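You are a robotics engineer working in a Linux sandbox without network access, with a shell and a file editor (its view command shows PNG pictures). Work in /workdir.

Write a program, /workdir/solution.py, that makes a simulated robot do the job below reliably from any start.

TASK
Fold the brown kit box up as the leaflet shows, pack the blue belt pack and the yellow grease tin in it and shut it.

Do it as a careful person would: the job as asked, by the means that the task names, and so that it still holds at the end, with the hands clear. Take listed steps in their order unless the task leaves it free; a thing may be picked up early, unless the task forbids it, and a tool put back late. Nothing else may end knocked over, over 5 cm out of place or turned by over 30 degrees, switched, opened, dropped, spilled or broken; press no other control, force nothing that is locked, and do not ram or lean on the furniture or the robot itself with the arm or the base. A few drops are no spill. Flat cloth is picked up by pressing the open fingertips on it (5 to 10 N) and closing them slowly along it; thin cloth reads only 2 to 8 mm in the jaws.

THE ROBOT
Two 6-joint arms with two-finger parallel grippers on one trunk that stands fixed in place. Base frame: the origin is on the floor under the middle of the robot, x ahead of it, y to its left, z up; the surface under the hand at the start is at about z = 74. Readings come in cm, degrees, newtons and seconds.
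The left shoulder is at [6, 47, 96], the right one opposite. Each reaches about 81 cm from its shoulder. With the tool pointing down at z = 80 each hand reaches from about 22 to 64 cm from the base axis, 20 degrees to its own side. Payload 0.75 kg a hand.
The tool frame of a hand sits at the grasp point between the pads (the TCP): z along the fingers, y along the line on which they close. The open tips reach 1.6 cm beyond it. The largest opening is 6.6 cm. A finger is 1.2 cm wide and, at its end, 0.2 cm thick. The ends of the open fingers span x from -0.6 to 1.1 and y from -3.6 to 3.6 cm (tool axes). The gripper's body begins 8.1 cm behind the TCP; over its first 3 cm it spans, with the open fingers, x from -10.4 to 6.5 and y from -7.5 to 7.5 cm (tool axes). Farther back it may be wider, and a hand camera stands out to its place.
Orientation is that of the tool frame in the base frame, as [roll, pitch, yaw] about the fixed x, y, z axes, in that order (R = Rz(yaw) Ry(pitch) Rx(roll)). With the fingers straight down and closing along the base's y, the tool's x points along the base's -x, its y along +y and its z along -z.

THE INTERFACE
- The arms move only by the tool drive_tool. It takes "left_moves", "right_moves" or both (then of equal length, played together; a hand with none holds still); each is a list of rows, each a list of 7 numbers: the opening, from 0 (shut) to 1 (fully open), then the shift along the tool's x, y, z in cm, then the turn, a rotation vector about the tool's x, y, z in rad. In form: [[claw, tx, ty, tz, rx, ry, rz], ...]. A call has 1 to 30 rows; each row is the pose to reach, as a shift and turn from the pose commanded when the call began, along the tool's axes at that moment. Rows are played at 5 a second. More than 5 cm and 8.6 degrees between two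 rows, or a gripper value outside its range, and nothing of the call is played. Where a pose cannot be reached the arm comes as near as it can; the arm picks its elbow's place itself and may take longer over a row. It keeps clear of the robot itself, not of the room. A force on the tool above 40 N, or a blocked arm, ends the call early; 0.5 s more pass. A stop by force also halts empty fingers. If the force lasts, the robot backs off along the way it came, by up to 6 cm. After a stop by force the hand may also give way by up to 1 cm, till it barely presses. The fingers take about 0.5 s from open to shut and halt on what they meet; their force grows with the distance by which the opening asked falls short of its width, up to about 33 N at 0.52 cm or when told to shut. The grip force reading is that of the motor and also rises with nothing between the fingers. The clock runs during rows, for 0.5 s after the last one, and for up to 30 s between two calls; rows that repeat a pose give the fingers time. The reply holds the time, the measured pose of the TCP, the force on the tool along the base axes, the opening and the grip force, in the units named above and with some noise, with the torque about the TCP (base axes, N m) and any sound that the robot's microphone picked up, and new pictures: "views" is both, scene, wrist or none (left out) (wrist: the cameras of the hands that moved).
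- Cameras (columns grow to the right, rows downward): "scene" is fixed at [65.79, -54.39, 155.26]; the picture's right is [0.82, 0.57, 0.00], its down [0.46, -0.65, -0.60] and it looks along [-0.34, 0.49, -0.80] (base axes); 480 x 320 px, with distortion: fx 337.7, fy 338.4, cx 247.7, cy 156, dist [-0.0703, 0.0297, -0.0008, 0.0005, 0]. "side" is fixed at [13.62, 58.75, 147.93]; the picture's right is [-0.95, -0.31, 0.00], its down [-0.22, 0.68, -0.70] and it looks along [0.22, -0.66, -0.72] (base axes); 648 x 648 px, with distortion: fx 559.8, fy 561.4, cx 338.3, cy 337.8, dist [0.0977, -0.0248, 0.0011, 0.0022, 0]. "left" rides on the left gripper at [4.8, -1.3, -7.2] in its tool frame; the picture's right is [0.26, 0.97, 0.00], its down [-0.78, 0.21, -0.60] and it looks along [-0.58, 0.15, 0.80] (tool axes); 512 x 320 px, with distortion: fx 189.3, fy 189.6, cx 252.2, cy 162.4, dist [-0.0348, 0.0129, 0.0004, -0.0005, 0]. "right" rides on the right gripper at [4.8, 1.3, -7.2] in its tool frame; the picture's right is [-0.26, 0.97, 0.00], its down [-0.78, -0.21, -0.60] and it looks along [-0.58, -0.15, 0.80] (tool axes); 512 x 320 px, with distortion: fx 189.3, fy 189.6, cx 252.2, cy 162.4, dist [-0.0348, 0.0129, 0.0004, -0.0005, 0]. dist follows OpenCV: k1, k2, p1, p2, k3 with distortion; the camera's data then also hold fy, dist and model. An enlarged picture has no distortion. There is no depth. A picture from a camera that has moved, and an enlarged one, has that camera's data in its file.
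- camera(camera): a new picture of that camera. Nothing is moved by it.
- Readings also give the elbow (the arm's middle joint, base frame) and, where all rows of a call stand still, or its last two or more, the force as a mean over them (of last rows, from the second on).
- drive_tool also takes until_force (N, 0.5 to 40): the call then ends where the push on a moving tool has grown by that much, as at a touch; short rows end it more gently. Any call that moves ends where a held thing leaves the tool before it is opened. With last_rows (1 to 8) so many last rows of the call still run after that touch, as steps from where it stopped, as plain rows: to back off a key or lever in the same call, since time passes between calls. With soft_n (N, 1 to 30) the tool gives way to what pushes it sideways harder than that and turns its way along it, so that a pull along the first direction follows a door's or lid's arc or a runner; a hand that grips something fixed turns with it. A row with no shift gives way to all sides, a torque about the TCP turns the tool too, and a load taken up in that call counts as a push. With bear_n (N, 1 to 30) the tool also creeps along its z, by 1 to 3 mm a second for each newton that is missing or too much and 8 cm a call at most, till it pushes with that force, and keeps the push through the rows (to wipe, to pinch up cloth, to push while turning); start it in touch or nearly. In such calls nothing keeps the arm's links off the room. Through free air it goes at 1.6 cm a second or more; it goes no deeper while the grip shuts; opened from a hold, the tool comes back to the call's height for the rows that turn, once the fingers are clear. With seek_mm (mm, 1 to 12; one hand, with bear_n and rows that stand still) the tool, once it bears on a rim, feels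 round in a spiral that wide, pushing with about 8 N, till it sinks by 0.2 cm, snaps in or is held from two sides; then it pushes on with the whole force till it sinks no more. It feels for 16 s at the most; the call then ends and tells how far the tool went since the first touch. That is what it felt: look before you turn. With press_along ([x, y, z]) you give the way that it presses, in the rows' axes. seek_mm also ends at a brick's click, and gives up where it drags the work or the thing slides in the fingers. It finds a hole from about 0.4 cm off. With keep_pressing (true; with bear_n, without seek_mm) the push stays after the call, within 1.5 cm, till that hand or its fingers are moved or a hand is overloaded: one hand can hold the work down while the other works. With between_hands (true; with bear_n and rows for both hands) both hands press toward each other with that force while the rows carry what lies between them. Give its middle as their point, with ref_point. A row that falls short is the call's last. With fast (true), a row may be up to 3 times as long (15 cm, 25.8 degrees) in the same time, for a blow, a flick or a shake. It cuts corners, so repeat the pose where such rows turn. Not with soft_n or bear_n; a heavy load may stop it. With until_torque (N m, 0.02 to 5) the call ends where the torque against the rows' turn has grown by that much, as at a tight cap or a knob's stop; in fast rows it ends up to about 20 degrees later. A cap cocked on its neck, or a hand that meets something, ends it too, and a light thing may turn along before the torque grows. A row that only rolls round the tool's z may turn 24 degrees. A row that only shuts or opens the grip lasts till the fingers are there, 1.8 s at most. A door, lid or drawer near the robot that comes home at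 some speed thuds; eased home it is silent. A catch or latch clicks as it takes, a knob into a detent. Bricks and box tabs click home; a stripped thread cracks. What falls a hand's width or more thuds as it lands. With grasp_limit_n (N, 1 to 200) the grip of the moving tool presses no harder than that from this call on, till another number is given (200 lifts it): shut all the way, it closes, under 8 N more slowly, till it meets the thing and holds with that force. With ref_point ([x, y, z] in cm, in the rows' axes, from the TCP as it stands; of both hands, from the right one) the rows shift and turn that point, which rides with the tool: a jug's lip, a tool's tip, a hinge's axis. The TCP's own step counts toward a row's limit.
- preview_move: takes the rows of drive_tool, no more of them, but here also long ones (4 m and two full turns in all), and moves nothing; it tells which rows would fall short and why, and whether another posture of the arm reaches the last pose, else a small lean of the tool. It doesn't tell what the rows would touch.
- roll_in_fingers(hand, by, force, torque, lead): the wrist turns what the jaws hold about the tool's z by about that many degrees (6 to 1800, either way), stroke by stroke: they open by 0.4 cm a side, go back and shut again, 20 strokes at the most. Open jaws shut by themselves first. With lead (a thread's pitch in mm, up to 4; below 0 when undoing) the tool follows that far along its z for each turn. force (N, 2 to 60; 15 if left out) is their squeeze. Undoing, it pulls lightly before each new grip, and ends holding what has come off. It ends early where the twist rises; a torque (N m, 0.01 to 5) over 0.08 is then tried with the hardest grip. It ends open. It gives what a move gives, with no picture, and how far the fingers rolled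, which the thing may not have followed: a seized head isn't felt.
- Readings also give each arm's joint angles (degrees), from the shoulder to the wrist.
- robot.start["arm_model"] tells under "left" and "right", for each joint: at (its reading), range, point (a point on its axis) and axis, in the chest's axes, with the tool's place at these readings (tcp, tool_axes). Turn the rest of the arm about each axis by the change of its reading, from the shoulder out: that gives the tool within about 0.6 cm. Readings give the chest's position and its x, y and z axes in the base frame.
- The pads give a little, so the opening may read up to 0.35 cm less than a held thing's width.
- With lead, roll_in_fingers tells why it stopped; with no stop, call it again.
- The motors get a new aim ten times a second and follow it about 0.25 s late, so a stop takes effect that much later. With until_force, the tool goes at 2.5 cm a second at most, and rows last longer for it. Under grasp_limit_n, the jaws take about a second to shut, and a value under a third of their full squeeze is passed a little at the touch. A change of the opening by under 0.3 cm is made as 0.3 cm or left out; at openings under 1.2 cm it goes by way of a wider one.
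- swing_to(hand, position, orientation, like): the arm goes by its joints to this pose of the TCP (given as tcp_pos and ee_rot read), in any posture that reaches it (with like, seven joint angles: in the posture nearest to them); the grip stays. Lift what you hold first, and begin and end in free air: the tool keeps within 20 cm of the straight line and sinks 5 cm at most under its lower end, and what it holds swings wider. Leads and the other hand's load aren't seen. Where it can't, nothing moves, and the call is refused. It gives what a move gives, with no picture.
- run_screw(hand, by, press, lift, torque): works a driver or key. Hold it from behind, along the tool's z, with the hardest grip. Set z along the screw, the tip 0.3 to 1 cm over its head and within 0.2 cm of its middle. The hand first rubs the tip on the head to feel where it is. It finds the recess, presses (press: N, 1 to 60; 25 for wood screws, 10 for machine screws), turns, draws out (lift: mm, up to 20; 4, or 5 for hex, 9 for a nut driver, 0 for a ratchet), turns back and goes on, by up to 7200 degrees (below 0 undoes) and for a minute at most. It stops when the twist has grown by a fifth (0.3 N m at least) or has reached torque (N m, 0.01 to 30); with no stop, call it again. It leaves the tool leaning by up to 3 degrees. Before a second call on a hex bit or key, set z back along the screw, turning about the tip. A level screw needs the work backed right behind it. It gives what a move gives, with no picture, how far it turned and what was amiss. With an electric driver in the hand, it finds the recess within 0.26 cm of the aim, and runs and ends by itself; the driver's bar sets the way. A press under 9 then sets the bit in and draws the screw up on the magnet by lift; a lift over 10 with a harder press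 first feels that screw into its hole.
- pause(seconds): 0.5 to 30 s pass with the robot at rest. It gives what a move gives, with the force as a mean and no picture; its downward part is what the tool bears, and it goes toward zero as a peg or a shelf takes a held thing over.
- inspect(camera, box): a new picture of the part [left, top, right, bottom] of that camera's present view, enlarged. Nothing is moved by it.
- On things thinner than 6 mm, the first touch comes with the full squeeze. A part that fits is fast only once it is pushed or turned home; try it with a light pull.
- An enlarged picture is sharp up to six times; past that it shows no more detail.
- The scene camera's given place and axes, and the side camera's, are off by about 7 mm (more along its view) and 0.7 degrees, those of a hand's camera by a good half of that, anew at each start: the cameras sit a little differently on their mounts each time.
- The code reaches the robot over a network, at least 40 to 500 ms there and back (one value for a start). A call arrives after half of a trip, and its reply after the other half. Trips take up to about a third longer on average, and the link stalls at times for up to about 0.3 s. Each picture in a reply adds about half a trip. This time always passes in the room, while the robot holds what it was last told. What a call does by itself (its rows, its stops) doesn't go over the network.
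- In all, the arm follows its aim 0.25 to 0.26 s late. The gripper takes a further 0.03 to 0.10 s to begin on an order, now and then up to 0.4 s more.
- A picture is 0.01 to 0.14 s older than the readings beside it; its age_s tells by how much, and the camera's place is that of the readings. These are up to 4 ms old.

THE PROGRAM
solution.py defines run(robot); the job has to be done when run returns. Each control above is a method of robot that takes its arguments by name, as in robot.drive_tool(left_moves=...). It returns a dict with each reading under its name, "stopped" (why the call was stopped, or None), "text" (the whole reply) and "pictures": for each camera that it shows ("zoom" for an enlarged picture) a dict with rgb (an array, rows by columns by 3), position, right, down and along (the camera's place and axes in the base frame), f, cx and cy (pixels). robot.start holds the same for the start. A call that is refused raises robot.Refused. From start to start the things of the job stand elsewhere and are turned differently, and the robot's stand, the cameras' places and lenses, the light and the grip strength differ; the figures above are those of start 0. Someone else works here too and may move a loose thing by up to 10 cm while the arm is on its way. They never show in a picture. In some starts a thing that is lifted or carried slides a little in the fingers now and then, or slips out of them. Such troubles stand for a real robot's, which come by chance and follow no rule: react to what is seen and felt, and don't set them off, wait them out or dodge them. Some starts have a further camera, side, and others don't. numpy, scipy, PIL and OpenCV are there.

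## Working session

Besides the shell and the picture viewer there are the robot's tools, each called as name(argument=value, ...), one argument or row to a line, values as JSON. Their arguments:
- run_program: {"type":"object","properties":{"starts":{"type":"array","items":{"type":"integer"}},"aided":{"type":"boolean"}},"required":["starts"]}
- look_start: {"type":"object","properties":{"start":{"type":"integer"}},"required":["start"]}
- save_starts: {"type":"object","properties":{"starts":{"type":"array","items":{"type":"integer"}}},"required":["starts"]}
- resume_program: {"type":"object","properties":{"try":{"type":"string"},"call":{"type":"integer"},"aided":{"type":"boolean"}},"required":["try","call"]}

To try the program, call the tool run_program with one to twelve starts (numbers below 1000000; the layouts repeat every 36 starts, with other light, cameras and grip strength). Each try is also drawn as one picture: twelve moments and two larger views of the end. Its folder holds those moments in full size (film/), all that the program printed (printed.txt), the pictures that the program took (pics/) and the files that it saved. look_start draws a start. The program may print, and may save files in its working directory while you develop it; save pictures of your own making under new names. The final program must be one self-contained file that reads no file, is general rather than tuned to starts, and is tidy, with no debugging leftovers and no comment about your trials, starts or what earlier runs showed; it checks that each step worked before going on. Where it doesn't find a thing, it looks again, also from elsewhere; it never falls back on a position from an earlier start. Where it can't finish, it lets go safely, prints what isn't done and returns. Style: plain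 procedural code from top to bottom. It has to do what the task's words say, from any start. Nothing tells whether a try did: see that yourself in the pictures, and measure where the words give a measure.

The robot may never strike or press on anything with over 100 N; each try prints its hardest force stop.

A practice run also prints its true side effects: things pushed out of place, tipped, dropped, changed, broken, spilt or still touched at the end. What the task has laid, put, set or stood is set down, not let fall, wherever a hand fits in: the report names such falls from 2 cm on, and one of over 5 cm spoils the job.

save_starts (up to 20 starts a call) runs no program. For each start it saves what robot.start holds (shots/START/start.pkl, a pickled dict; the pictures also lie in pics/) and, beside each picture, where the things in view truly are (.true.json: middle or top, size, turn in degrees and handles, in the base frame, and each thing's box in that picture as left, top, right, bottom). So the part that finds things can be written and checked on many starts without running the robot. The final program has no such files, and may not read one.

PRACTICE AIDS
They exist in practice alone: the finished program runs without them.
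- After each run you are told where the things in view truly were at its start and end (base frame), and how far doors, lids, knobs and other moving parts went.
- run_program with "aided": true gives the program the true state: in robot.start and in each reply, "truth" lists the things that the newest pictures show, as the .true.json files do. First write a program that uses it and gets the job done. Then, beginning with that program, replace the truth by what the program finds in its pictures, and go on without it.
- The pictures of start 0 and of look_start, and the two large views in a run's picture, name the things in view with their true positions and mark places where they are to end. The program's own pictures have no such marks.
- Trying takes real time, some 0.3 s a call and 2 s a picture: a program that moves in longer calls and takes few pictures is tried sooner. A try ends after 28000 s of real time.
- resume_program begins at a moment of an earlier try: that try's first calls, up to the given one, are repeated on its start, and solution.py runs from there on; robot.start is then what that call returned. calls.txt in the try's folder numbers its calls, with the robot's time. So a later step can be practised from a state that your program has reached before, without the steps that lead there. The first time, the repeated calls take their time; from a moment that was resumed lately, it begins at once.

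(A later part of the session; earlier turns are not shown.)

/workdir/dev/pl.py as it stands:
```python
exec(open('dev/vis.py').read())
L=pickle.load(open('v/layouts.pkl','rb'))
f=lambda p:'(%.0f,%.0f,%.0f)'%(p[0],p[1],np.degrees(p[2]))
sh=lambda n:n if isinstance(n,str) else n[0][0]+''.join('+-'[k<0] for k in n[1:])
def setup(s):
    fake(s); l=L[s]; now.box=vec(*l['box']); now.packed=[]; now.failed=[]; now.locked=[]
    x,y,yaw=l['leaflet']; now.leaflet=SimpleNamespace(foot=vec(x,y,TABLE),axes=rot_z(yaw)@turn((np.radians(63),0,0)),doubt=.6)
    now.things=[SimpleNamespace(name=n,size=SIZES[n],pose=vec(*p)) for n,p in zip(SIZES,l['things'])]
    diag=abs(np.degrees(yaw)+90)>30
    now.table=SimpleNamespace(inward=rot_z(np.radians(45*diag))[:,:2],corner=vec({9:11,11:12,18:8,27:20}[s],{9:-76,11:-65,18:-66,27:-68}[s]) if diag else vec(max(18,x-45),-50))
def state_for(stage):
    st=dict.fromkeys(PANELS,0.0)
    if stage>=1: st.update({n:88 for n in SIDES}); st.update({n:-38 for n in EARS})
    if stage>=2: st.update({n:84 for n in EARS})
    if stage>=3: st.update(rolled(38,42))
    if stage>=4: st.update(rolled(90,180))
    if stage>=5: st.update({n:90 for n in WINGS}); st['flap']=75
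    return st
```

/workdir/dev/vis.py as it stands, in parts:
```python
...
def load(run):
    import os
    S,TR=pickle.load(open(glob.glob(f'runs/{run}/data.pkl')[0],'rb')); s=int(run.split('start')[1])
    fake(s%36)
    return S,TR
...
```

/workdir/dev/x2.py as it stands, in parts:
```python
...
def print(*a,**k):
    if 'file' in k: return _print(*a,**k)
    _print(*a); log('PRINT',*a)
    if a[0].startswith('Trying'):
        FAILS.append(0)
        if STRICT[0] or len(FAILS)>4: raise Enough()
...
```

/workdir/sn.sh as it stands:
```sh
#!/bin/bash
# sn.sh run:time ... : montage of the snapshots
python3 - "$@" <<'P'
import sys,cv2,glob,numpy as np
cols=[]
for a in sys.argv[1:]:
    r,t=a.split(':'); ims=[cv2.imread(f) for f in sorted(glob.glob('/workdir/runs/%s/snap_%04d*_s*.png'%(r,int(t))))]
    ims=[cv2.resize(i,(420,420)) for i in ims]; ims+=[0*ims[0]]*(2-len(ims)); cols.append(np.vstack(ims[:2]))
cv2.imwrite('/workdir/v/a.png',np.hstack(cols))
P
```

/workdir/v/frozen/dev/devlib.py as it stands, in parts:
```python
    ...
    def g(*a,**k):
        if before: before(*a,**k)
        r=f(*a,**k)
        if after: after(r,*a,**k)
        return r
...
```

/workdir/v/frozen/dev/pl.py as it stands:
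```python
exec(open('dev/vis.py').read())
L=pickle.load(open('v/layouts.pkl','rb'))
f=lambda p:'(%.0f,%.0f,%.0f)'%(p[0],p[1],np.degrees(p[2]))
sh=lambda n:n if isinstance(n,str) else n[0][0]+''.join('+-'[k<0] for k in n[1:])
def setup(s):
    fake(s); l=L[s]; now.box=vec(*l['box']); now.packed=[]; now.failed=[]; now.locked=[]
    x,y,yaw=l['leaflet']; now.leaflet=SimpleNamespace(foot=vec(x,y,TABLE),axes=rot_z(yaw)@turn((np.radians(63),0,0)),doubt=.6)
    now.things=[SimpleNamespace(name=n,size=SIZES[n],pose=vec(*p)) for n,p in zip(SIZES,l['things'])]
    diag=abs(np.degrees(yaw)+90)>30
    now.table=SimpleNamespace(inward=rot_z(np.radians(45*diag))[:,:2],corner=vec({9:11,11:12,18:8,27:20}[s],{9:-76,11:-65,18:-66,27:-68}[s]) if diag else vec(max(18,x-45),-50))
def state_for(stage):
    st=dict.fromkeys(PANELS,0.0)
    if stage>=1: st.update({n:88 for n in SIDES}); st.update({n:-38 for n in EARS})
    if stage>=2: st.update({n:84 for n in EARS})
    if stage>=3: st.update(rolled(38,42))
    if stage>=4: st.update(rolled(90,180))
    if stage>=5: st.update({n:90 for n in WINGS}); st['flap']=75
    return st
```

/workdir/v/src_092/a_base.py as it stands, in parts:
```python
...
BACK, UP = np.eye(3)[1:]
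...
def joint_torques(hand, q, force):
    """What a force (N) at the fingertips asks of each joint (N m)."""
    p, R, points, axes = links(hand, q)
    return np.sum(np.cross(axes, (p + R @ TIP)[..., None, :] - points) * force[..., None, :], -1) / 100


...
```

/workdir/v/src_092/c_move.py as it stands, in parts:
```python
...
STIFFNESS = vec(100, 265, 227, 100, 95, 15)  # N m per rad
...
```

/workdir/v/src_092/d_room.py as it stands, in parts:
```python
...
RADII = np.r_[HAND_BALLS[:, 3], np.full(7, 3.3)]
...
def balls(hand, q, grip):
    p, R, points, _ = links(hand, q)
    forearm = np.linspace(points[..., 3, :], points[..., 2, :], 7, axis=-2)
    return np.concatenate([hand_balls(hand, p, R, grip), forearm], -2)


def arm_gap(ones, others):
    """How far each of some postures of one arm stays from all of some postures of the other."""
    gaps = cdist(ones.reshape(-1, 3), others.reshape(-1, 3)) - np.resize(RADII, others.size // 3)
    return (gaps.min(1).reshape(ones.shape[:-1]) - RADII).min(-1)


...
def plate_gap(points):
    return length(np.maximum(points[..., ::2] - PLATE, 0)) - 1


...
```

```bash
cd /workdir; for s in 40 41 45; do echo == $s; grep -v '^ *[0-9]* *\(prise [5-9]\|PLAN\|SLIDE\|seen\|DONE [se]\)' runs/092_start$s/log.txt | cut -c1-170; done; echo; grep -c . runs/092_start43/log.txt; grep 'FAIL\|read_box\|prise [0-4]' runs/092_start43/log.txt | cut -c1-150; cut -c1-22 v/sim1.txt | tr '\n' ' '
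```

```text
== 40
  124 leaflet [63.04  1.72 74.  ] edge [1.   0.02 0.  ] [ 17.45 -59.87] [array([ 29.65, -39.88,  96.58]), array([ 50.87, -37.5 , 170.75])]
  222   tow (41,-9,353) e(0.0,0.1,0.3)
  268 PRINT Trying again, since a hand was stopped in row 29 (right hand): the force on the tool passed its limit at 40 N (the readings are from after the stop); the comm
  303   tow (41,-3,353) e(-0.2,0.4,0.7)
  519   tow (34,2,369) e(-0.1,0.4,0.9)
  621 DONE top FW=36/35 WT=43/25 IW=4/26 (34,2,369) e(0.1,0.4,0.5)
  649   tow (40,-1,363) e(0.1,0.1,-0.5)
  732 DONE front RS=90/90 LF=90/90 FW=90/90 WT=84/90 IW=95/90 (40,-1,363) e(0.0,0.3,0.8)
  771   tow (48,-1,430) e(0.2,0.2,0.5)
  800   prise 13
  823 DONE w+ RW=90/92 (48,-1,430) e(0.1,0.3,0.6)
  856   tow (49,4,416) e(0.1,0.3,0.9)
  902 DONE flap FL=69/70 (49,4,415) e(-0.2,0.3,0.4)
  938   tow (51,5,445) e(-0.3,0.2,0.1)
  985 DONE w- LW=90/90 RW=90/79 (52,5,445) e(0.3,0.3,0.8)
 1025   tow (52,-1,456) e(0.3,0.2,0.4)
 1062 DONE w+ RW=95/92 FL=69/63 (52,-1,456) e(0.1,0.2,-0.1)
 1095   tow (50,-13,457) e(0.3,0.3,0.8)
 1123 CARRY belt pack r 1.4 True [ 50.04 -16.1  546.67] [([49.4, -16.4, 75.3], 6.0, 0), ([50.6, -37.4, 75.0], -98.0, 0)]
 1130 DONE belt pack FL=69/69 (50,-12,457) e(0.1,0.3,0.7)
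 1156 CARRY grease tin r 0.6 True [ 49.21  -8.96 546.69] [([49.4, -16.4, 75.3], 6.0, 0), ([48.9, -9.2, 75.3], -17.0, 0)]
 1163 DONE grease tin  (50,-12,457) e(0.1,0.3,0.7)
 1187   tow (47,-14,541) e(0.0,0.3,0.5)
 1237   lift LS=90 RS=90 LF=90 RF=90 LB=92 RB=90 FW=90 WT=87 IW=92 LW=90 RW=95 FL=66 | LS=90 RS=90 LF=90 RF=90 LB=91 RB=90 FW=90 WT=90 IW=90 BW=23 LW=91 RW=93 FL=66
 1286 DONE lid LB=90/91 WT=87/90 IW=92/90 BW=88/89 LID=94/90 FL=86/90 (47,-14,542) e(0.1,0.4,0.1)
 1286 PRINT The box is folded, packed and shut.
 1288 END LS=90 RS=90 LF=90 RF=90 LB=90 RB=90 FW=90 WT=87 IW=92 BW=88 LID=94 LW=89 RW=94 FL=86 [([50.4, -15.3, 75.3], 92.0, 0), ([43.1, -15.2, 75.3], 69.0, 0)]
== 41
  124 leaflet [54.02 -6.28 74.  ] edge [ 1.   -0.01  0.  ] [ 18.19 -53.69] [array([ 30.14, -28.87, 138.53]), array([ 43.47, -32.44,  14.05])]
  169   drag (32,-1,344) e(0.0,-0.2,1.9)
  263   tow (37,3,346) e(0.1,-0.0,-0.4)
  463   tow (37,-3,360) e(0.1,-0.2,0.0)
  609 DONE top LS=87/84 FW=37/37 WT=41/24 IW=4/22 (37,-4,360) e(0.2,0.0,0.2)
  669 DONE front LS=90/90 RS=90/90 FW=90/90 WT=90/90 IW=90/90 (37,-4,360) e(0.1,-0.1,0.4)
  718 DONE w+ RW=90/98 (38,-4,362) e(0.2,-0.5,-1.5)
  766 DONE flap RW=90/90 FL=68/69 (38,-3,362) e(0.1,0.0,0.3)
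  792   tow (36,-7,353) e(0.2,-0.1,-0.4)
  834 PRINT Trying again, since a hand was stopped in row 30 (left hand): the force on the tool passed its limit at 42 N (the readings are from after the stop); the comma
  847   read_box failed 45 left w- share 0.83 174 [20.    4.56]
  860   read_box failed 46 left w- share 0.86 179 [72.    3.39]
  904   tow (39,-14,351) e(0.1,-0.1,-0.1)
  941 DONE w- LW=90/86 (39,-14,351) e(-0.0,-0.2,0.1)
  974 CARRY belt pack r 1.2 False [ 29.93 -29.45 138.53] [([28.9, -29.2, 76.4], 137.0, 90), ([43.1, -32.1, 75.0], 33.0, 0)]
 1068 PRINT Trying again, since the belt pack can't be found
 1161 PRINT Trying again, since the belt pack can't be found
 1254 PRINT Trying again, since the belt pack can't be found
 1348 PRINT Trying again, since the belt pack can't be found
 1348 END LS=90 RS=90 LF=90 RF=90 LB=91 RB=90 FW=90 WT=89 IW=90 LW=90 RW=90 FL=68 [([28.9, -29.2, 76.4], 137.0, 90), ([43.1, -32.1, 75.0], 33.0, 0)]
== 45
  116 leaflet [47.41 37.07 74.  ] edge [0.69 0.72 0.  ] [ 11.77 -74.38] [array([ 52.06, -17.76,  48.86]), array([ 59.18,  -8.7 , 168.39])]
  149   prise 24
  160   prise 34
  168   prise 0
  172 FAILED s+ RS=35/37 (35,13,50) e(-0.4,0.1,0.9)
  210   read_box failed 25 left s+ share 0.56 78 [ 88.   -40.   -40.    33.71]
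  265   tow (39,3,25) e(-0.4,0.0,1.0)
  410   read_box failed 32 left None share 0.67 137 None
  446   tow (41,5,16) e(-0.4,0.6,0.9)
  525   tow (31,-1,-6) e(-0.3,0.1,0.8)
  610   tow (35,1,3) e(-0.2,0.5,0.7)
  663 DONE top RS=89/91 FW=37/34 WT=38/24 IW=7/27 (34,1,3) e(-0.5,0.2,0.8)
  692   tow (40,-2,3) e(-0.3,0.2,0.6)
  773 PRINT Trying again, since a hand was out of reach, approached as far as the arm can: row 1 (row 1: the arm would meet the robot's body; short by 1.0 cm and 1.0 degr
  921   read_box failed 47 left front share 0.94 303 [90.   45.   45.    2.24]
  927 FAILED front LS=90/88 RS=90/85 LB=91/95 FW=90/86 WT=95/45 IW=85/45 (40,-2,4) e(-0.5,0.3,0.7)
  964   tow (41,-6,-21) e(-0.5,-0.0,0.8)
 1017 PRINT Trying again, since a hand was out of reach, approached as far as the arm can: row 2 (row 2: the arm would meet the robot's body; short by 0.8 cm and 1.0 degr
 1022   read_box failed 51 left front share 0.97 209 [84.   90.   90.    0.81]
 1058   tow (34,11,13) e(-0.6,0.2,1.2)
 1159 FAILED front RS=90/90 (34,11,12) e(-0.7,0.7,1.1)
 1159 END LS=90 RS=90 LF=90 RF=90 LB=90 RB=90 FW=90 WT=95 IW=85 [([51.9, -17.9, 75.0], 48.0, 0), ([59.2, -9.0, 75.0], 153.0, 0)]

62
  597 FAILED top FW=37/22 WT=9/33 IW=36/34 (34,-2,172) e(-0.7,-0.2,-0.4)
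 0 ok   max2.4 107s (4  1 ok   max2.4  71s (4  2 ok   max2.4  88s (2  3 ok   max2.3  47s (3  4 ok   max2.1  81s (3  5 ok   max2.4  59s (3  6 ok   max2.5  72s (3  7 ok   max2.5  91s (3  8 ok   max2.5  60s (4  9 ok   max2.6  62s (3 10 ok   max2.9  96s (3 11 FAIL max1.8  42s (2 12 ok   max2.3  65s (3 13 ok   max2.7  79s (3 14 ok   max2.2  88s (3 
```

```bash
cd /workdir && cat tx.sh; grep -A12 "DONE w-" runs/092_start41/log.txt | cut -c1-170; awk '$1>941 && $1<976' runs/092_start41/texts.txt | sed 's/LS=.*FL=[0-9]*//' | cut -c1-330; sed -n '/^def look_at_thing/,/^def /p;/^def read_thing/,/^def /p' src/*.py
```

```text
#!/bin/bash
# tx.sh run t0 t1 [keys]: per-call angles and forces
python3 - "$@" <<'P'
import sys,re
run,a,b=sys.argv[1],float(sys.argv[2]),float(sys.argv[3]); keys=(sys.argv[4] if len(sys.argv)>4 else 'BW LID FL LW RW').split()
for l in open(f'/workdir/runs/{run}/texts.txt'):
    t=float(l.split()[0])
    if a<=t<=b and 'swing_to' not in l:
        n=re.search(r"'left': (\d+), 'right': (\d+)",l).groups(); F=re.findall(r'\], \[([^\]]*)\]\)',l)
        st=re.findall(r'stopped in row \d+ \(\w+ hand\)|heard: [a-z, ]+|out of reach',l)
        print('%.0f'%t,'/'.join(n),*[w for w in l.split() if w.split('=')[0] in keys and '=' in w],'|',*['(%s)'%','.join('%.0f'%float(x) for x in f.split(',')) for f in F],*st)
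P
  941 DONE w- LW=90/86 (39,-14,351) e(-0.0,-0.2,0.1)
  951   seen belt pack [ 29.93 -29.45 138.53] [  -6.93  -16.23 -212.57]
  974 CARRY belt pack r 1.2 False [ 29.93 -29.45 138.53] [([28.9, -29.2, 76.4], 137.0, 90), ([43.1, -32.1, 75.0], 33.0, 0)]
 1068 PRINT Trying again, since the belt pack can't be found
 1161 PRINT Trying again, since the belt pack can't be found
 1254 PRINT Trying again, since the belt pack can't be found
 1348 PRINT Trying again, since the belt pack can't be found
 1348 END LS=90 RS=90 LF=90 RF=90 LB=91 RB=90 FW=90 WT=89 IW=90 LW=90 RW=90 FL=68 [([28.9, -29.2, 76.4], 137.0, 90), ([43.1, -32.1, 75.0], 33.0, 0)]
948.6 drive_tool {'left': 30, 'right': 0} stops so far: 1, the hardest at 42 N  W=6.6/0.0 ([78.9, 42.0, 0.0, 48.6, -10.5, 65.3, -41.7], [-2.2, 9.7, -3.0]) ([42.3, 51.6, 0.0, 79.5, 65.2, 28.5, 94.9], [-1.4, -2.3, 17.7])
951.4 drive_tool {'left': 10, 'right': 0} stops so far: 1, the hardest at 42 N  W=6.6/0.0 ([78.4, 54.3, 0.0, 36.7, -12.4, 64.2, -61.0], [-2.9, 13.4, -1.1]) ([42.3, 51.6, 0.0, 79.5, 65.2, 28.5, 94.9], [-1.0, -2.5, 16.9])
954.0 drive_tool {'left': 0, 'right': 7} stops so far: 1, the hardest at 42 N  W=6.6/0.0 ([78.4, 54.4, 0.0, 36.6, -12.4, 64.2, -61.0], [-2.3, 11.7, 0.0]) ([42.3, 49.8, 0.0, 80.0, 63.1, 29.0, 97.1], [4.9, 4.1, -5.5])
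958.9 drive_tool {'left': 21, 'right': 0} stops so far: 1, the hardest at 42 N  W=6.6/0.0 ([24.8, -17.2, 0.0, 118.9, 0.0, 78.3, 26.0], [4.0, -1.5, 0.7]) ([42.4, 49.5, 0.0, 80.2, 63.0, 29.0, 97.4], [4.9, 4.7, -5.6])
962.5 drive_tool {'left': 0, 'right': 14} stops so far: 1, the hardest at 42 N  W=6.6/6.6 ([24.8, -17.2, 0.0, 119.1, 0.1, 78.4, 26.1], [3.7, -2.0, 1.7]) ([35.4, 4.3, 0.0, 131.4, 0.8, 44.6, 84.0], [0.5, 0.4, 2.2])
966.1 drive_tool {'left': 0, 'right': 14} stops so far: 1, the hardest at 42 N  W=6.6/6.6 ([24.8, -17.2, 0.0, 119.2, 0.1, 78.4, 26.1], [2.8, -2.2, 0.2]) ([35.5, 18.9, 0.0, 133.5, 0.9, 28.2, 83.6], [0.9, 0.3, 1.6])
969.3 drive_tool {'left': 0, 'right': 8} stops so far: 1, the hardest at 42 N  W=6.6/1.9 ([24.8, -17.3, 0.0, 119.2, 0.1, 78.4, 26.2], [3.4, -1.2, -0.3]) ([35.4, 18.9, 0.0, 133.6, 0.8, 28.0, 84.0], [-0.6, -1.5, 4.8])
971.3 drive_tool {'left': 0, 'right': 6} stops so far: 1, the hardest at 42 N  W=6.6/5.9 ([24.7, -17.3, 0.0, 119.2, 0.1, 78.4, 26.2], [1.7, -0.8, 0.3]) ([35.4, 18.9, 0.0, 133.8, 0.8, 27.7, 83.8], [0.7, 0.2, 1.2])
973.8 drive_tool {'left': 0, 'right': 9} stops so far: 1, the hardest at 42 N  W=6.6/5.9 ([24.7, -17.3, 0.0, 119.3, 0.1, 78.4, 26.2], [1.2, -1.4, 0.2]) ([35.3, 4.0, 0.0, 130.8, 1.0, 45.0, 83.3], [-0.2, 0.5, -3.3])
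def look_at_thing(thing):
    """See where a loose thing is: from close by, or else in a new look round."""
    def find(shots):
        for shot in shots:
            seen = spot_thing(shot, thing.name)
            if seen:
                thing.pose = seen.pose
                return True
        return False

    for _ in range(2):
        expected = thing.pose
        views = {hand: thing_views(hand, thing) for hand in free_hands()}
        if not (find(pictures_from(views, 3)) or find(look_round(0)) or find(look_round(1))):
            raise Trouble("the %s can't be found" % thing.name)
        if length(thing.pose[:2] - expected[:2]) < 3:
            return


# ---------------------------------------------------------------- the first look round

def look_round(attempt):
```

```bash
cd /workdir && cat src/f_look.py | sed -n '12,250p'
```

```text
def vantages(hand, eyes):
    """For each of some places, the postures in free air that put a hand's camera there."""
    card = raised(card_points())
    for eye in eyes:
        q = inverse(hand, eye - VIEWING @ now.arm[hand].camera.at, VIEWING)
        q = q[np.isfinite(joint_cost(q))]
        q = q[free_gap(hand, q, 1, card) > 3] if len(q) else q
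        if len(q):
            yield eye, q


def shown(hand, eye, q, points):
    """Which points a hand's camera would show from each of some postures."""
    other = now.arm[OTHER[hand]]
    pixels = project(now.arm[hand].camera.cam, (points - eye) @ camera_pose(hand, q)[1])
    clear = cv2.erode(past_fingers(hand, OPENING), np.ones((15, 15)))
    return sample(clear, pixels, 0) * in_sight(eye, points, balls(OTHER[hand], other.q, other.grip))


def telling_spots(eye, name, angle):
    """The spots on the table that would look different from an eye if a crease had another angle."""
    differing = silhouette(eye, now.angles, 0.7) != silhouette(eye, {**now.angles, name: angle}, 0.7)
    return np.argwhere(differing.T[..., None]) * 0.7 - (REACH, REACH, 0)


def box_views(hand, name=None):
    """Postures for a look at the box, and how well each would tell its pose and the angle of one crease."""
    R, t = box_axes()
    qs, merits = [np.zeros((0, 6))], [np.zeros(0)]
    for eye, q in vantages(hand, grid(range(-12, 13, 6), range(-14, 29, 7), (25, 33)) @ R.T + t):
        _, _, points, out = outline(in_box(eye), now.angles)
        seen = shown(hand, eye, q, points @ R.T + t)
        pulls = np.c_[out, (points[:, 0] * out[:, 1] - points[:, 1] * out[:, 0]) / 12]
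        pulls *= (np.where(points[:, 2] < 1, 25, 12) / length(points - in_box(eye)))[:, None]
        merit = np.log(np.linalg.eigvalsh(np.einsum("vp,pi,pj->vij", seen, pulls, pulls))[:, 0] + 0.1)
        if name:
            angle = now.angles[name]
            areas = [shown(hand, eye, q, telling_spots(in_box(eye), name, other) @ R.T + t).sum(1) / 2
                     for other in ((angle - 15, 0) if angle > 15 else (angle + 20, angle + 60))]
            merit += 1.5 * np.log(0.5 + np.min(areas, 0).clip(0, 15))
        qs.append(q)
        merits.append(merit - 0.5 * joint_cost(q))
    return np.vstack(qs), np.concatenate(merits)


def thing_views(hand, thing):
    """Postures for a look at a loose thing, the better the more nearly from above."""
    centre = vec(*thing.pose[:2], TABLE + 1)
    ring = centre + grid((-1, 0, 1), (-1, 0, 1), (0,)) * (thing.size / 2 + 1) @ rot_z(thing.pose[2]).T
    qs, merits = [np.zeros((0, 6))], [np.zeros(0)]
    for eye, q in vantages(hand, centre + grid(range(-18, 13, 6), range(-18, 19, 6), (21, 28))):
        qs.append(q)
        merits.append(shown(hand, eye, q, ring).sum(1) - length(eye - centre) / 5 - 0.5 * joint_cost(q))
    return np.vstack(qs), np.concatenate(merits)


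def pictures_from(views, count):
    """Take pictures from the best of some postures of either hand, each time from somewhere else."""
    views = {hand: (q, merits - 0.25 * length(q - now.arm[hand].q)) for hand, (q, merits) in views.items() if len(q)}
    for _ in range(count if views else 0):
        hand = max(views, key=lambda h: views[h][1].max())
        q, merits = views[hand]
        card = raised(card_points())
        best = np.argsort(-merits)[:60]
        best = best[free_gap(hand, q[best], 1, card) > 2]
        if len(best):
            travel(hand, q[best[0]], 1, rest=3)
            yield shoot(hand)
        merits -= 3 * np.exp(-length(q - now.arm[hand].q) / 0.5) + (len(best) == 0)


# ---------------------------------------------------------------- keeping track of the work

def free_hands():
    return [hand for hand in HANDS if not now.arm[hand].hold]


def read_box(shot, name, margin):
    """Update the box's pose and creases from a picture, if it bears them out. A named crease may be far
    from what is expected, and has to be told by some margin."""
    before, better_by = (now.box, now.angles), margin
    for far in (3, 12):
        now.box = search(shot, before[0], far)
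        for _ in range(2 if name else 1):
            if name:
                shape, better_by = guess_shape(shot, name, before[1])
                now.angles = {**now.angles, **shape}
            loose = [crease for crease, angle in now.angles.items() if angle != 0 and crease not in now.locked]
            fit = fit_outline(shot, now.box, (1, 1, 0.15, 0.25, 0.25, 3), loose)
            now.box = pose_of(fit)
        if fit.share > 0.7 and fit.count > 35 and better_by >= margin:
            now.angles = fit.angles
            for thing in now.things:
                seen = spot_thing(shot, thing.name)
                if seen and length(seen.pose[:2] - thing.pose[:2]) > 2:
                    thing.pose = seen.pose
            return True
        now.box, now.angles = before
    return False


def look_at_box(name=None):
    """See where the box is and how it is folded: from more places if need be, and at last all over the table."""
    for count, margin, lost in ((2, 5, False), (3, 4, False), (4, -np.inf, False), (3, -np.inf, True)):
        if lost:
            find_blank(list(look_round(0)))
        views = {hand: box_views(hand, name) for hand in free_hands()}
        if any(read_box(shot, name, margin) for shot in pictures_from(views, count)):
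            return
        for hand in HANDS:
            retire(hand)
    raise Trouble("the box can't be made out")


def look_at_thing(thing):
    """See where a loose thing is: from close by, or else in a new look round."""
    def find(shots):
        for shot in shots:
            seen = spot_thing(shot, thing.name)
            if seen:
                thing.pose = seen.pose
                return True
        return False

    for _ in range(2):
        expected = thing.pose
        views = {hand: thing_views(hand, thing) for hand in free_hands()}
        if not (find(pictures_from(views, 3)) or find(look_round(0)) or find(look_round(1))):
            raise Trouble("the %s can't be found" % thing.name)
        if length(thing.pose[:2] - expected[:2]) < 3:
            return


# ---------------------------------------------------------------- the first look round

def look_round(attempt):
    """Pictures of the whole table from high over it."""
    for hand in HANDS:
        let_go(hand)
        travel(hand, rest_joints(hand, z=107), 1)
    for hand in HANDS[::-1]:
        s, aside = SIGN[hand], (0, 7, -7)[attempt]
        for x, y, tilt, heading, spin in ((26, 28, 0, 0, 0), (35, 27, 18, 0, -25), (30, 14, 32, 0, 0),
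                                          (34, 6, 15, 40, 10), (28, 10, 0, 0, 40)):
            R = turn(np.radians(tilt) * rot_z(np.radians(s * heading - 90))[:, 0]) @ DOWN @ rot_z(np.radians(s * spin))
            travel(hand, inverse(hand, vec(x + abs(aside) / 2, -s * (y + aside), 109), R), 1, rest=3)
            yield shoot(hand)
        travel(hand, rest_joints(hand, z=107), 1)


def fit_blank(shots, pose, far):
    fits = [fit_outline(shot, search(shot, pose, far) if far else pose, (2, 2, 1.5, 3, 3, 3)) for shot in shots]
    return [fit for fit in fits if fit.share > 0.75 and fit.count > 45]


def find_blank(shots):
    """Find the blank anywhere in reach, and which of its ends is the lid."""
    middle, turns = vec(38, 5, 0), np.radians(np.arange(0, 360, 5))
    scores = sum(maximum_filter(score, (3, 5, 5), mode=("wrap", "nearest", "nearest")) + 0.2 * score
                 for score in (matches(shot, middle, turns, 26) for shot in shots))
    first = best_match(scores, middle, turns)
    second = best_match(scores * (np.cos(middle[2] + turns - first[2]) < -0.9)[:, None, None], middle, turns)
    now.box, fits = max(((pose, fit_blank(shots, pose, 6)) for pose in (first, second)),
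                        key=lambda found: sum(fit.count for fit in found[1]))
    return fits


def calibrate(fits):
    """Find the joints' offsets, the cameras' true places and the blank's pose that agree with all pictures."""
    seen = []
    for fit in fits:
        eye, axes = viewpoint(fit.shot)
        lever = np.eye(6)
        lever[:3, 3:] = np.radians(np.cross((eye - fit.origin) @ fit.axes, np.eye(3)).T)
        spread = np.linalg.inv(fit.information) + lever @ np.diag(np.repeat((0.05, 0.15), 3) ** 2) @ lever.T
        seen.append((fit.shot, (fit.origin - eye) @ axes, axes.T @ fit.axes, np.linalg.inv(np.linalg.cholesky(spread))))
    doubt = np.tile(np.r_[np.radians(np.full(6, 2)), 0.25, 0.25, 0.7, np.radians(np.full(3, 0.4))], 2)

    def misses(x):
        R, t = box_axes(now.box + x[24:])
        errors = dict(zip(HANDS, (x[:24] * doubt).reshape(2, 12)))
        rows = [x[:24]]
        for shot, origin, blank, weight in seen:
            eye, axes = camera_pose(shot.hand, shot.q + errors[shot.hand][:6], errors[shot.hand][6:])
            rows.append(weight @ np.r_[(eye + axes @ origin - t) @ R, np.degrees(rotvec_of(R.T @ axes @ blank))])
        return np.concatenate(rows)

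    x = least_squares(misses, least_squares(misses, np.zeros(27)).x, loss="soft_l1", f_scale=2).x
    now.box = now.box + x[24:]
    for hand, error in zip(HANDS, (x[:24] * doubt).reshape(2, 12)):
        arm = now.arm[hand]
        arm.q = arm.q + error[:6] - arm.offset
        arm.offset, arm.camera.error = error[:6], error[6:]


def close_pictures(hand, taken):
    """Pictures of the blank from postures that differ as much as can be."""
    q, merits = box_views(hand)
    q = q[merits > merits.max() - 1.3] if len(q) else q
    chosen = [shot.q for shot in taken if shot.hand == hand] + [now.arm[hand].q]
    for _ in range(6 if len(q) else 0):
        chosen.append(q[cdist(q * (2, 2, 2, 1, 1.5, 0.7), np.array(chosen) * (2, 2, 2, 1, 1.5, 0.7)).min(1).argmax()])
    left, shots = chosen[-6:], []
    while left:
        travel(hand, left.pop(np.argmin(length(np.array(left) - now.arm[hand].q))), 1, rest=3)
        shots.append(shoot(hand))
    retire(hand)
    return shots


def survey():
    """Find the blank, the leaflet, the table's edge and the two things, and calibrate the arms on the blank."""
    for attempt in range(3):
        shots = list(look_round(attempt))
        fits = find_blank(shots)
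        if {fit.shot.hand for fit in fits} != set(HANDS):
            continue
        calibrate(fits)
        now.leaflet = find_leaflet(shots, 2.5)
        for hand in HANDS:
            shots += close_pictures(hand, shots)
        calibrate(fit_blank(shots, now.box, 3))
        fits = fit_blank(shots, now.box, 0)
        if len(fits) < 12 or max(length(fit.origin - box_axes()[1]) for fit in fits) > 1.5:
            continue
        calibrate(fits)
        now.leaflet = None
        sightings = [[seen for seen in (spot_thing(shot, name) for shot in shots) if seen] for name in SIZES]
        if all(sightings):
            now.things = [min(seen, key=lambda thing: thing.slant) for seen in sightings]
            now.leaflet = find_leaflet(shots, 0.6)
            now.table = find_table(shots)
            return
    raise Trouble("the blank and the things to pack can't be made out")
```

```bash
cd /workdir && sed -n '/^def spot_thing/,/^def /p' src/e_see.py | head -60; grep -n "^SIZES" -A4 src/e_see.py; grep -B1 -A1 "PLAN front" runs/092_start45/log.txt | cut -c1-120; awk '$1>760 && $1<774' runs/092_start45/texts.txt | sed 's/LS=.*FW=/FW=/; s/stops so far: [0-9]*//' | cut -c1-420; grep -B2 "^ *268" runs/092_start40/log.txt | cut -c1-100;  awk '$1>250 && $1<268.5' runs/092_start40/texts.txt | sed 's/stops so far: [0-9]*//' | cut -c1-330;  grep -B3 "^ *834" runs/092_start41/log.txt | cut -c1-100; awk '$1>815 && $1<834.5' runs/092_start41/texts.txt | sed 's/LS=.*IW=//; s/stops so far: [0-9]*//' | cut -c1-330
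```

```text
def spot_thing(shot, name):
    """The pose of the belt pack or the grease tin where a picture shows all of it, else None."""
    red, green, blue = np.moveaxis(shot.rgb, -1, 0)
    tinted = (blue > 1.45 * red) & (blue > 1.2 * green) if name == "belt pack" else (green > 2.2 * blue) & (red > green)
    mask = cv2.morphologyEx((tinted * shot.clear).astype(np.uint8), cv2.MORPH_CLOSE, np.ones((3, 3)))
    (eye, axes), cam, size = viewpoint(shot), shot.cam, SIZES[name]
    lens = vec(cam["f"], 0, cam["cx"], 0, cam["fy"], cam["cy"], 0, 0, 1).reshape(3, 3)
    fingers = 1 - past_fingers(shot.hand, OPENING)
    for contour in sorted(cv2.findContours(mask, cv2.RETR_EXTERNAL, cv2.CHAIN_APPROX_NONE)[0], key=len)[:-6:-1]:
        hull = cv2.convexHull(contour)[:, 0]
        rays = np.c_[cv2.undistortPoints(hull[:, None].astype(float), lens, vec(*cam["dist"]))[:, 0], np.ones(len(hull))]
        rays = rays @ axes.T
        if len(contour) < 30 or rays[:, 2].max() > -0.3 or sample(cv2.dilate(fingers, np.ones((5, 5))), hull, 0).any():
            continue
        points = eye + rays * (TABLE + size[2] / 2 - eye[2]) / rays[:, 2:]
        centre, sides, angle = cv2.minAreaRect(points[:, :2].astype(np.float32))
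        excess = np.sort(sides)[::-1] - size[:2]
        if excess.min() > -0.9 and excess.max() < 2.2 and in_sight(eye, points, shot.beside).all():
            return SimpleNamespace(name=name, size=size, pose=vec(*centre, np.radians(angle + 90 * (sides[0] < sides[1]))),
                                   slant=length(eye[:2] - centre) / (eye[2] - TABLE))
    return None


def find_steps(shots, heading, inward, across):
260:SIZES = {"belt pack": vec(10, 4.8, 2), "grease tin": vec(4.7, 4.7, 2)}
261-
262-
263-def find_leaflet(shots, doubt):
264-    """Find the leaflet by its print: three rows of three brown drawings with white between them."""
  692   tow (40,-2,3) e(-0.3,0.2,0.6)
  695 PLAN front r 2.1 (0,-14.7) (-0.2,0.5) 1 hold (0,5.5) (-0.1,-0.7)
  773 PRINT Trying again, since a hand was out of reach, approached as far as the arm can: row 1 (row 1: the arm would m
  783 SLIDE to (39.8,-1.4,3.2)
  783 PLAN front r 3.0 (0,-4.7) (-0.2,0.5) 1 hold (0,5.5) (-0.1,-0.7)
  921   read_box failed 47 left front share 0.94 303 [90.   45.   45.    2.24]
--
  964   tow (41,-6,-21) e(-0.5,-0.0,0.8)
  967 PLAN front r 3.0 (0,-4.9) (-0.4,0.5) 1 hold (-3,2) (0.5,-0.1)
 1017 PRINT Trying again, since a hand was out of reach, approached as far as the arm can: row 2 (row 2: the arm would m
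--
 1058   tow (34,11,13) e(-0.6,0.2,1.2)
 1061 PLAN front r 2.8 (0,-4) (0.2,0.5) -1 hold (3,2) (-0.4,-0.3)
 1159 FAILED front RS=90/90 (34,11,12) e(-0.7,0.7,1.1)
761.4 drive_tool {'left': 6, 'right': 0}  FW=90 WT=70 IW=107 W=0.0/1.1 ([76.3, 45.2, 0.0, 76.7, -55.9, 34.8, 35.3], [-3.2, 8.6, 2.1]) ([43.8, 51.7, 0.0, 64.2, 8.5, 72.0, 36.2], [-0.1, 1.0, 0.7])
762.9 drive_tool {'left': 4, 'right': 0}  FW=90 WT=70 IW=107 W=0.0/1.1 ([76.2, 47.1, 0.0, 76.7, -58.4, 33.6, 38.7], [-2.1, 2.5, 5.8]) ([43.8, 51.7, 0.0, 64.2, 8.5, 72.0, 36.2], [0.0, 0.0, 0.4])
764.2 drive_tool {'left': 0, 'right': 3}  FW=90 WT=70 IW=107 W=0.0/1.1 ([76.2, 47.2, 0.0, 76.7, -58.4, 33.6, 38.7], [-1.7, 3.3, 6.3]) ([43.8, 51.7, 0.0, 64.2, 8.5, 72.0, 36.2], [-0.8, -0.5, 0.3])
766.1 drive_tool {'left': 6, 'right': 0}  FW=90 WT=70 IW=107 W=0.0/1.1 ([76.3, 47.3, 0.0, 76.6, -58.5, 33.6, 38.4], [-0.7, -2.0, 16.5]) ([43.8, 51.7, 0.0, 64.2, 8.5, 72.0, 36.2], [1.4, 0.4, 0.0])
767.4 drive_tool {'left': 0, 'right': 3}  FW=90 WT=70 IW=107 W=0.0/1.1 ([76.3, 47.3, 0.0, 76.6, -58.6, 33.6, 38.5], [-2.1, -0.7, 17.5]) ([43.8, 51.7, 0.0, 64.2, 8.5, 71.9, 36.2], [0.1, 0.2, -0.5])
768.9 drive_tool {'left': 4, 'right': 0}  FW=90 WT=70 IW=107 W=0.0/1.1 ([76.3, 47.3, 0.0, 76.7, -58.7, 33.6, 38.4], [-1.6, 1.5, 23.3]) ([43.8, 51.7, 0.0, 64.2, 8.5, 71.9, 36.2], [-0.2, 0.7, 0.7])
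770.4 drive_tool {'left': 0, 'right': 3} heard: click, click FW=90 WT=80 IW=100 W=0.0/0.9 ([76.3, 47.3, 0.0, 76.7, -58.4, 33.6, 38.3], [-0.3, 1.5, 21.6]) ([43.8, 51.7, 0.0, 64.2, 8.5, 72.0, 36.2], [-3.2, -1.9, -0.5])
771.4 drive_tool {'left': 3, 'right': 0} left hand out of reach, approached as far as the arm can: row 1 (row 1: the arm would meet the robot's body; short by 1.0 cm and 1.0 degrees) FW=90 WT=80 IW=100 W=0.0/0.9 ([76.3, 47.3, 0.0, 76.7, -58.4, 33.6, 38.3], [-1.1, 0.4, 22.7]) ([43.8, 51.7, 0.0, 64.2, 8.5, 72.0, 36.2], [-2.6, -2.2, 0.1])
772.3 swing_to {'left': 0, 'right': 0}  FW=90 WT=81 IW=100 W=0.0/0.9 ([76.3, 47.3, 0.0, 76.6, -58.6, 33.7, 38.7], [-1.1, 1.2, 0.3]) ([43.7, 51.7, 0.0, 64.2, 8.5, 72.1, 36.2], [-1.7, -2.5, 1.3])
773.3 swing_to {'left': 0, 'right': 0}  FW=90 WT=81 IW=100 W=0.0/0.9 ([76.3, 47.3, 0.0, 76.6, -58.8, 33.7, 38.8], [0.3, -0.5, 1.3]) ([43.7, 51.7, 0.0, 64.2, 8.4, 72.1, 36.2], [-1.8, -2.4, -0.3])
  226 PLAN s- l 2.1 (-15.3,0) (0.1,-0.4) -1 hold (6,-2) (0,0.7)
  259   prise 51
  268 PRINT Trying again, since a hand was stopped in row 29 (right hand): the force on the tool pas
250.6 drive_tool {'left': 3, 'right': 3}  LS=24 RS=89 RF=-39 RB=-39 W=6.6/0.0 ([64.1, 46.9, 0.0, 74.1, 11.1, 36.1, -45.2], [-12.2, 4.6, -3.8]) ([28.8, 45.3, 0.0, 94.6, 70.8, 36.8, -24.1], [3.4, -2.2, 19.2])
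252.2 drive_tool {'left': 4, 'right': 4}  LS=29 RS=89 RF=-39 RB=-39 W=6.6/0.0 ([64.0, 46.5, 0.0, 74.2, 10.9, 36.1, -45.3], [-12.4, 3.2, -3.8]) ([28.8, 45.3, 0.0, 94.6, 70.7, 36.8, -24.0], [4.1, -4.1, 20.4])
253.5 drive_tool {'left': 3, 'right': 3}  LS=33 RS=89 RF=-39 RB=-39 W=6.6/0.0 ([63.7, 46.3, 0.0, 73.7, 11.0, 36.8, -45.4], [-11.6, 3.2, -1.2]) ([28.8, 45.3, 0.0, 94.6, 70.7, 36.8, -24.0], [5.1, -3.6, 20.0])
254.8 drive_tool {'left': 3, 'right': 3}  LS=41 RS=89 RF=-39 RB=-39 W=6.6/0.0 ([63.3, 46.0, 0.0, 73.1, 11.2, 37.4, -45.9], [-13.4, 6.1, 1.8]) ([28.8, 45.3, 0.0, 94.5, 70.6, 36.8, -23.8], [4.1, -2.8, 18.6])
256.1 drive_tool {'left': 3, 'right': 3}  LS=52 RS=89 RF=-39 RB=-39 W=6.6/0.0 ([62.7, 46.0, 0.0, 71.6, 11.2, 39.0, -45.9], [-14.0, 10.7, 6.7]) ([28.7, 45.3, 0.0, 94.5, 70.7, 36.9, -23.9], [3.2, -2.8, 19.7])
257.4 drive_tool {'left': 3, 'right': 3}  LS=52 RS=89 RF=-39 RB=-39 W=6.6/0.0 ([62.7, 46.1, 0.0, 71.4, 11.2, 39.1, -46.1], [-11.9, 9.6, 4.8]) ([28.7, 45.4, 0.0, 94.5, 70.8, 37.0, -24.0], [0.8, -2.4, 19.1])
259.3 drive_tool {'left': 6, 'right': 6}  LS=24 RS=89 RF=-39 RB=-39 W=6.6/0.0 ([65.5, 42.0, 0.0, 78.8, 9.8, 34.7, -42.6], [4.6, -8.9, -2.7]) ([28.7, 45.4, 0.0, 94.5, 70.8, 37.0, -23.9], [-5.4, -4.8, 21.0])
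265.8 drive_tool {'left': 30, 'right': 0} , the hardest at 40 N | stopped in row 29 (right hand): the force on the tool passed its limit at 40 N (the readings are from after the stop); the commanded pose is now the measured one LS=139 RS=89 LF=-12 RF=-39 LB=-12 RB=-39 W=6.6/0.0 ([58.5, 54.5, 0.0, 58.3, 10.1, 42.1, -49.7], [3.1, 
266.7 swing_to {'left': 0, 'right': 0} , the hardest at 40 N LS=138 RS=89 LF=-9 RF=-39 LB=-8 RB=-39 W=6.6/0.0 ([58.5, 54.5, 0.0, 58.3, 10.3, 42.2, -49.6], [-2.5, 2.9, 2.6]) ([28.5, 45.4, 0.0, 94.3, 70.8, 37.1, -23.9], [-0.2, -0.6, 1.1])
267.6 swing_to {'left': 0, 'right': 0} , the hardest at 40 N LS=137 RS=89 LF=-6 RF=-39 LB=-6 RB=-39 W=6.6/0.0 ([58.5, 54.5, 0.0, 58.3, 10.4, 42.1, -49.6], [-1.3, 1.9, 2.6]) ([28.5, 45.4, 0.0, 94.3, 70.8, 37.1, -23.9], [3.3, 1.4, -2.1])
  792   tow (36,-7,353) e(0.2,-0.1,-0.4)
  795 PLAN w- l 3.1 (-14.1,21) (0.2,-0.7) 1 hold (-6,16.5) (0,0.5)
  826   prise 71
  834 PRINT Trying again, since a hand was stopped in row 30 (left hand): the force on the tool pass
816.2 drive_tool {'left': 4, 'right': 0}  90 RW=90 FL=68 W=6.6/0.0 ([37.3, 29.7, 0.0, 140.4, 125.3, 42.2, -6.6], [-4.3, 3.9, 8.2]) ([61.7, 52.0, 0.0, 71.2, 21.2, 29.9, 16.0], [1.0, -0.9, 18.8])
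817.7 drive_tool {'left': 3, 'right': 3}  90 RW=90 FL=68 W=6.6/0.0 ([36.7, 29.9, 0.0, 138.6, 122.9, 41.0, -4.1], [-8.8, 7.4, 8.4]) ([61.7, 52.1, 0.0, 71.0, 20.7, 30.1, 16.6], [1.1, -6.8, 20.1])
819.4 drive_tool {'left': 5, 'right': 5}  90 LW=13 RW=90 FL=68 W=6.6/0.0 ([36.6, 27.6, 0.0, 138.8, 120.7, 40.0, -1.9], [-7.4, 0.1, -8.9]) ([61.6, 52.1, 0.0, 71.1, 21.4, 30.2, 16.1], [7.7, -2.3, 18.7])
820.8 drive_tool {'left': 3, 'right': 3}  90 LW=32 RW=90 FL=68 W=6.6/0.0 ([35.8, 25.1, 0.0, 138.5, 117.2, 39.2, 2.2], [-13.1, 2.2, -4.0]) ([61.6, 52.1, 0.0, 71.1, 21.4, 30.2, 16.0], [8.7, -0.2, 18.0])
822.3 drive_tool {'left': 4, 'right': 4}  90 LW=49 RW=90 FL=68 W=6.6/0.0 ([35.1, 23.2, 0.0, 137.2, 112.5, 37.9, 7.2], [-12.1, 2.9, 1.3]) ([61.6, 52.1, 0.0, 71.0, 21.3, 30.3, 16.0], [5.0, -5.7, 17.9])
823.7 drive_tool {'left': 3, 'right': 3}  90 LW=20 RW=90 FL=68 W=6.6/0.0 ([33.0, 22.5, 0.0, 135.8, 110.1, 37.0, 9.7], [-1.3, 0.4, -4.2]) ([61.6, 52.1, 0.0, 71.0, 21.2, 30.3, 16.1], [5.8, -0.9, 17.9])
825.9 drive_tool {'left': 7, 'right': 7}  90 LW=20 RW=90 FL=68 W=6.6/0.0 ([38.0, 18.7, 0.0, 142.0, 116.3, 37.5, 5.4], [3.4, -2.3, -3.9]) ([61.7, 52.1, 0.0, 70.9, 21.0, 30.4, 16.5], [-1.3, -5.3, 19.1])
832.5 drive_tool {'left': 30, 'right': 0} , the hardest at 42 N | stopped in row 30 (left hand): the force on the tool passed its limit at 42 N (the readings are from after the stop); the commanded pose is now the measured one 90 LW=126 RW=90 FL=68 W=6.6/0.0 ([30.5, 31.2, 0.0, 123.8, 94.9, 41.3, 23.5], [0.7, 1.9, 1.6]) ([61.4, 5
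833.5 swing_to {'left': 0, 'right': 0} , the hardest at 42 N 90 LW=122 RW=90 FL=68 W=6.6/0.0 ([30.5, 31.1, 0.0, 123.9, 94.9, 41.7, 23.4], [0.7, 0.6, 0.6]) ([61.4, 52.2, 0.0, 70.8, 21.2, 30.2, 16.5], [1.0, 0.3, 0.7])
```

```bash
cd /workdir && ./sn.sh 092_start40:268 092_start41:834 092_start45:773; awk '$1>265 && $1<266' runs/092_start40/texts.txt | cut -c290-; cat > v/q2.py <<'E'
exec(open('dev/pl.py').read())
setup(9)
ql=np.radians([76.3,47.3,76.7,-58.4,33.6,38.3]); qr=np.radians([43.8,51.7,64.2,8.5,72,36.2])
import glob
st=pickle.load(open(sorted(glob.glob('runs/092_start45/ck_*_69*.pkl'))[0],'rb'))
print({h:np.degrees(a.offset).round(1) for h,a in st['arm'].items()})
for F in (0,15,23,27,31,35):
  for off in (0,1):
    q=ql+off*st['arm']['left'].offset+joint_torques('left',ql,-F*UP)/STIFFNESS
    b=balls('left',q,0); g=plate_gap(b)-RADII
    print(F,off,'plate %.1f'%g.min(),g.argmin(),b[g.argmin()].round(1),'arm %.1f'%arm_gap(b,balls('right',qr,.15)),end=' | ')
  print()
E
python3 v/q2.py
```

```text
/0.0 ([58.5, 54.5, 0.0, 58.3, 10.1, 42.1, -49.7], [3.1, -6.3, 2.2]) ([28.5, 45.4, 0.0, 94.4, 70.9, 37.1, -23.9], [-1.0, -0.6, 2.4])
{'left': array([-2. , -0. , -0.3,  3.3,  3.4, -2.7]), 'right': array([ 0.4,  0.2, -0.4, -0. ,  0.7,  1.5])}
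0 0 plate -0.2 7 [19.6 -8.1 85. ] arm 6.4 | 0 1 plate 1.7 7 [21.7 -7.1 84.9] arm 4.6 | 
15 0 plate -0.9 7 [19.3 -7.1 82.3] arm 6.6 | 15 1 plate 1.2 7 [21.4 -6.  82.2] arm 5.7 | 
23 0 plate -1.0 7 [19.2 -6.4 80.9] arm 6.8 | 23 1 plate 1.0 7 [21.2 -5.4 80.8] arm 5.9 | 
27 0 plate -1.1 7 [19.1 -6.1 80.2] arm 7.0 | 27 1 plate 0.8 7 [21.  -5.1 80.1] arm 6.2 | 
31 0 plate -1.2 7 [19.  -5.8 79.5] arm 7.2 | 31 1 plate 0.7 7 [20.9 -4.8 79.4] arm 6.4 | 
35 0 plate -1.3 7 [18.9 -5.4 78.8] arm 7.5 | 35 1 plate 0.6 7 [20.8 -4.4 78.8] arm 6.8 | 
```

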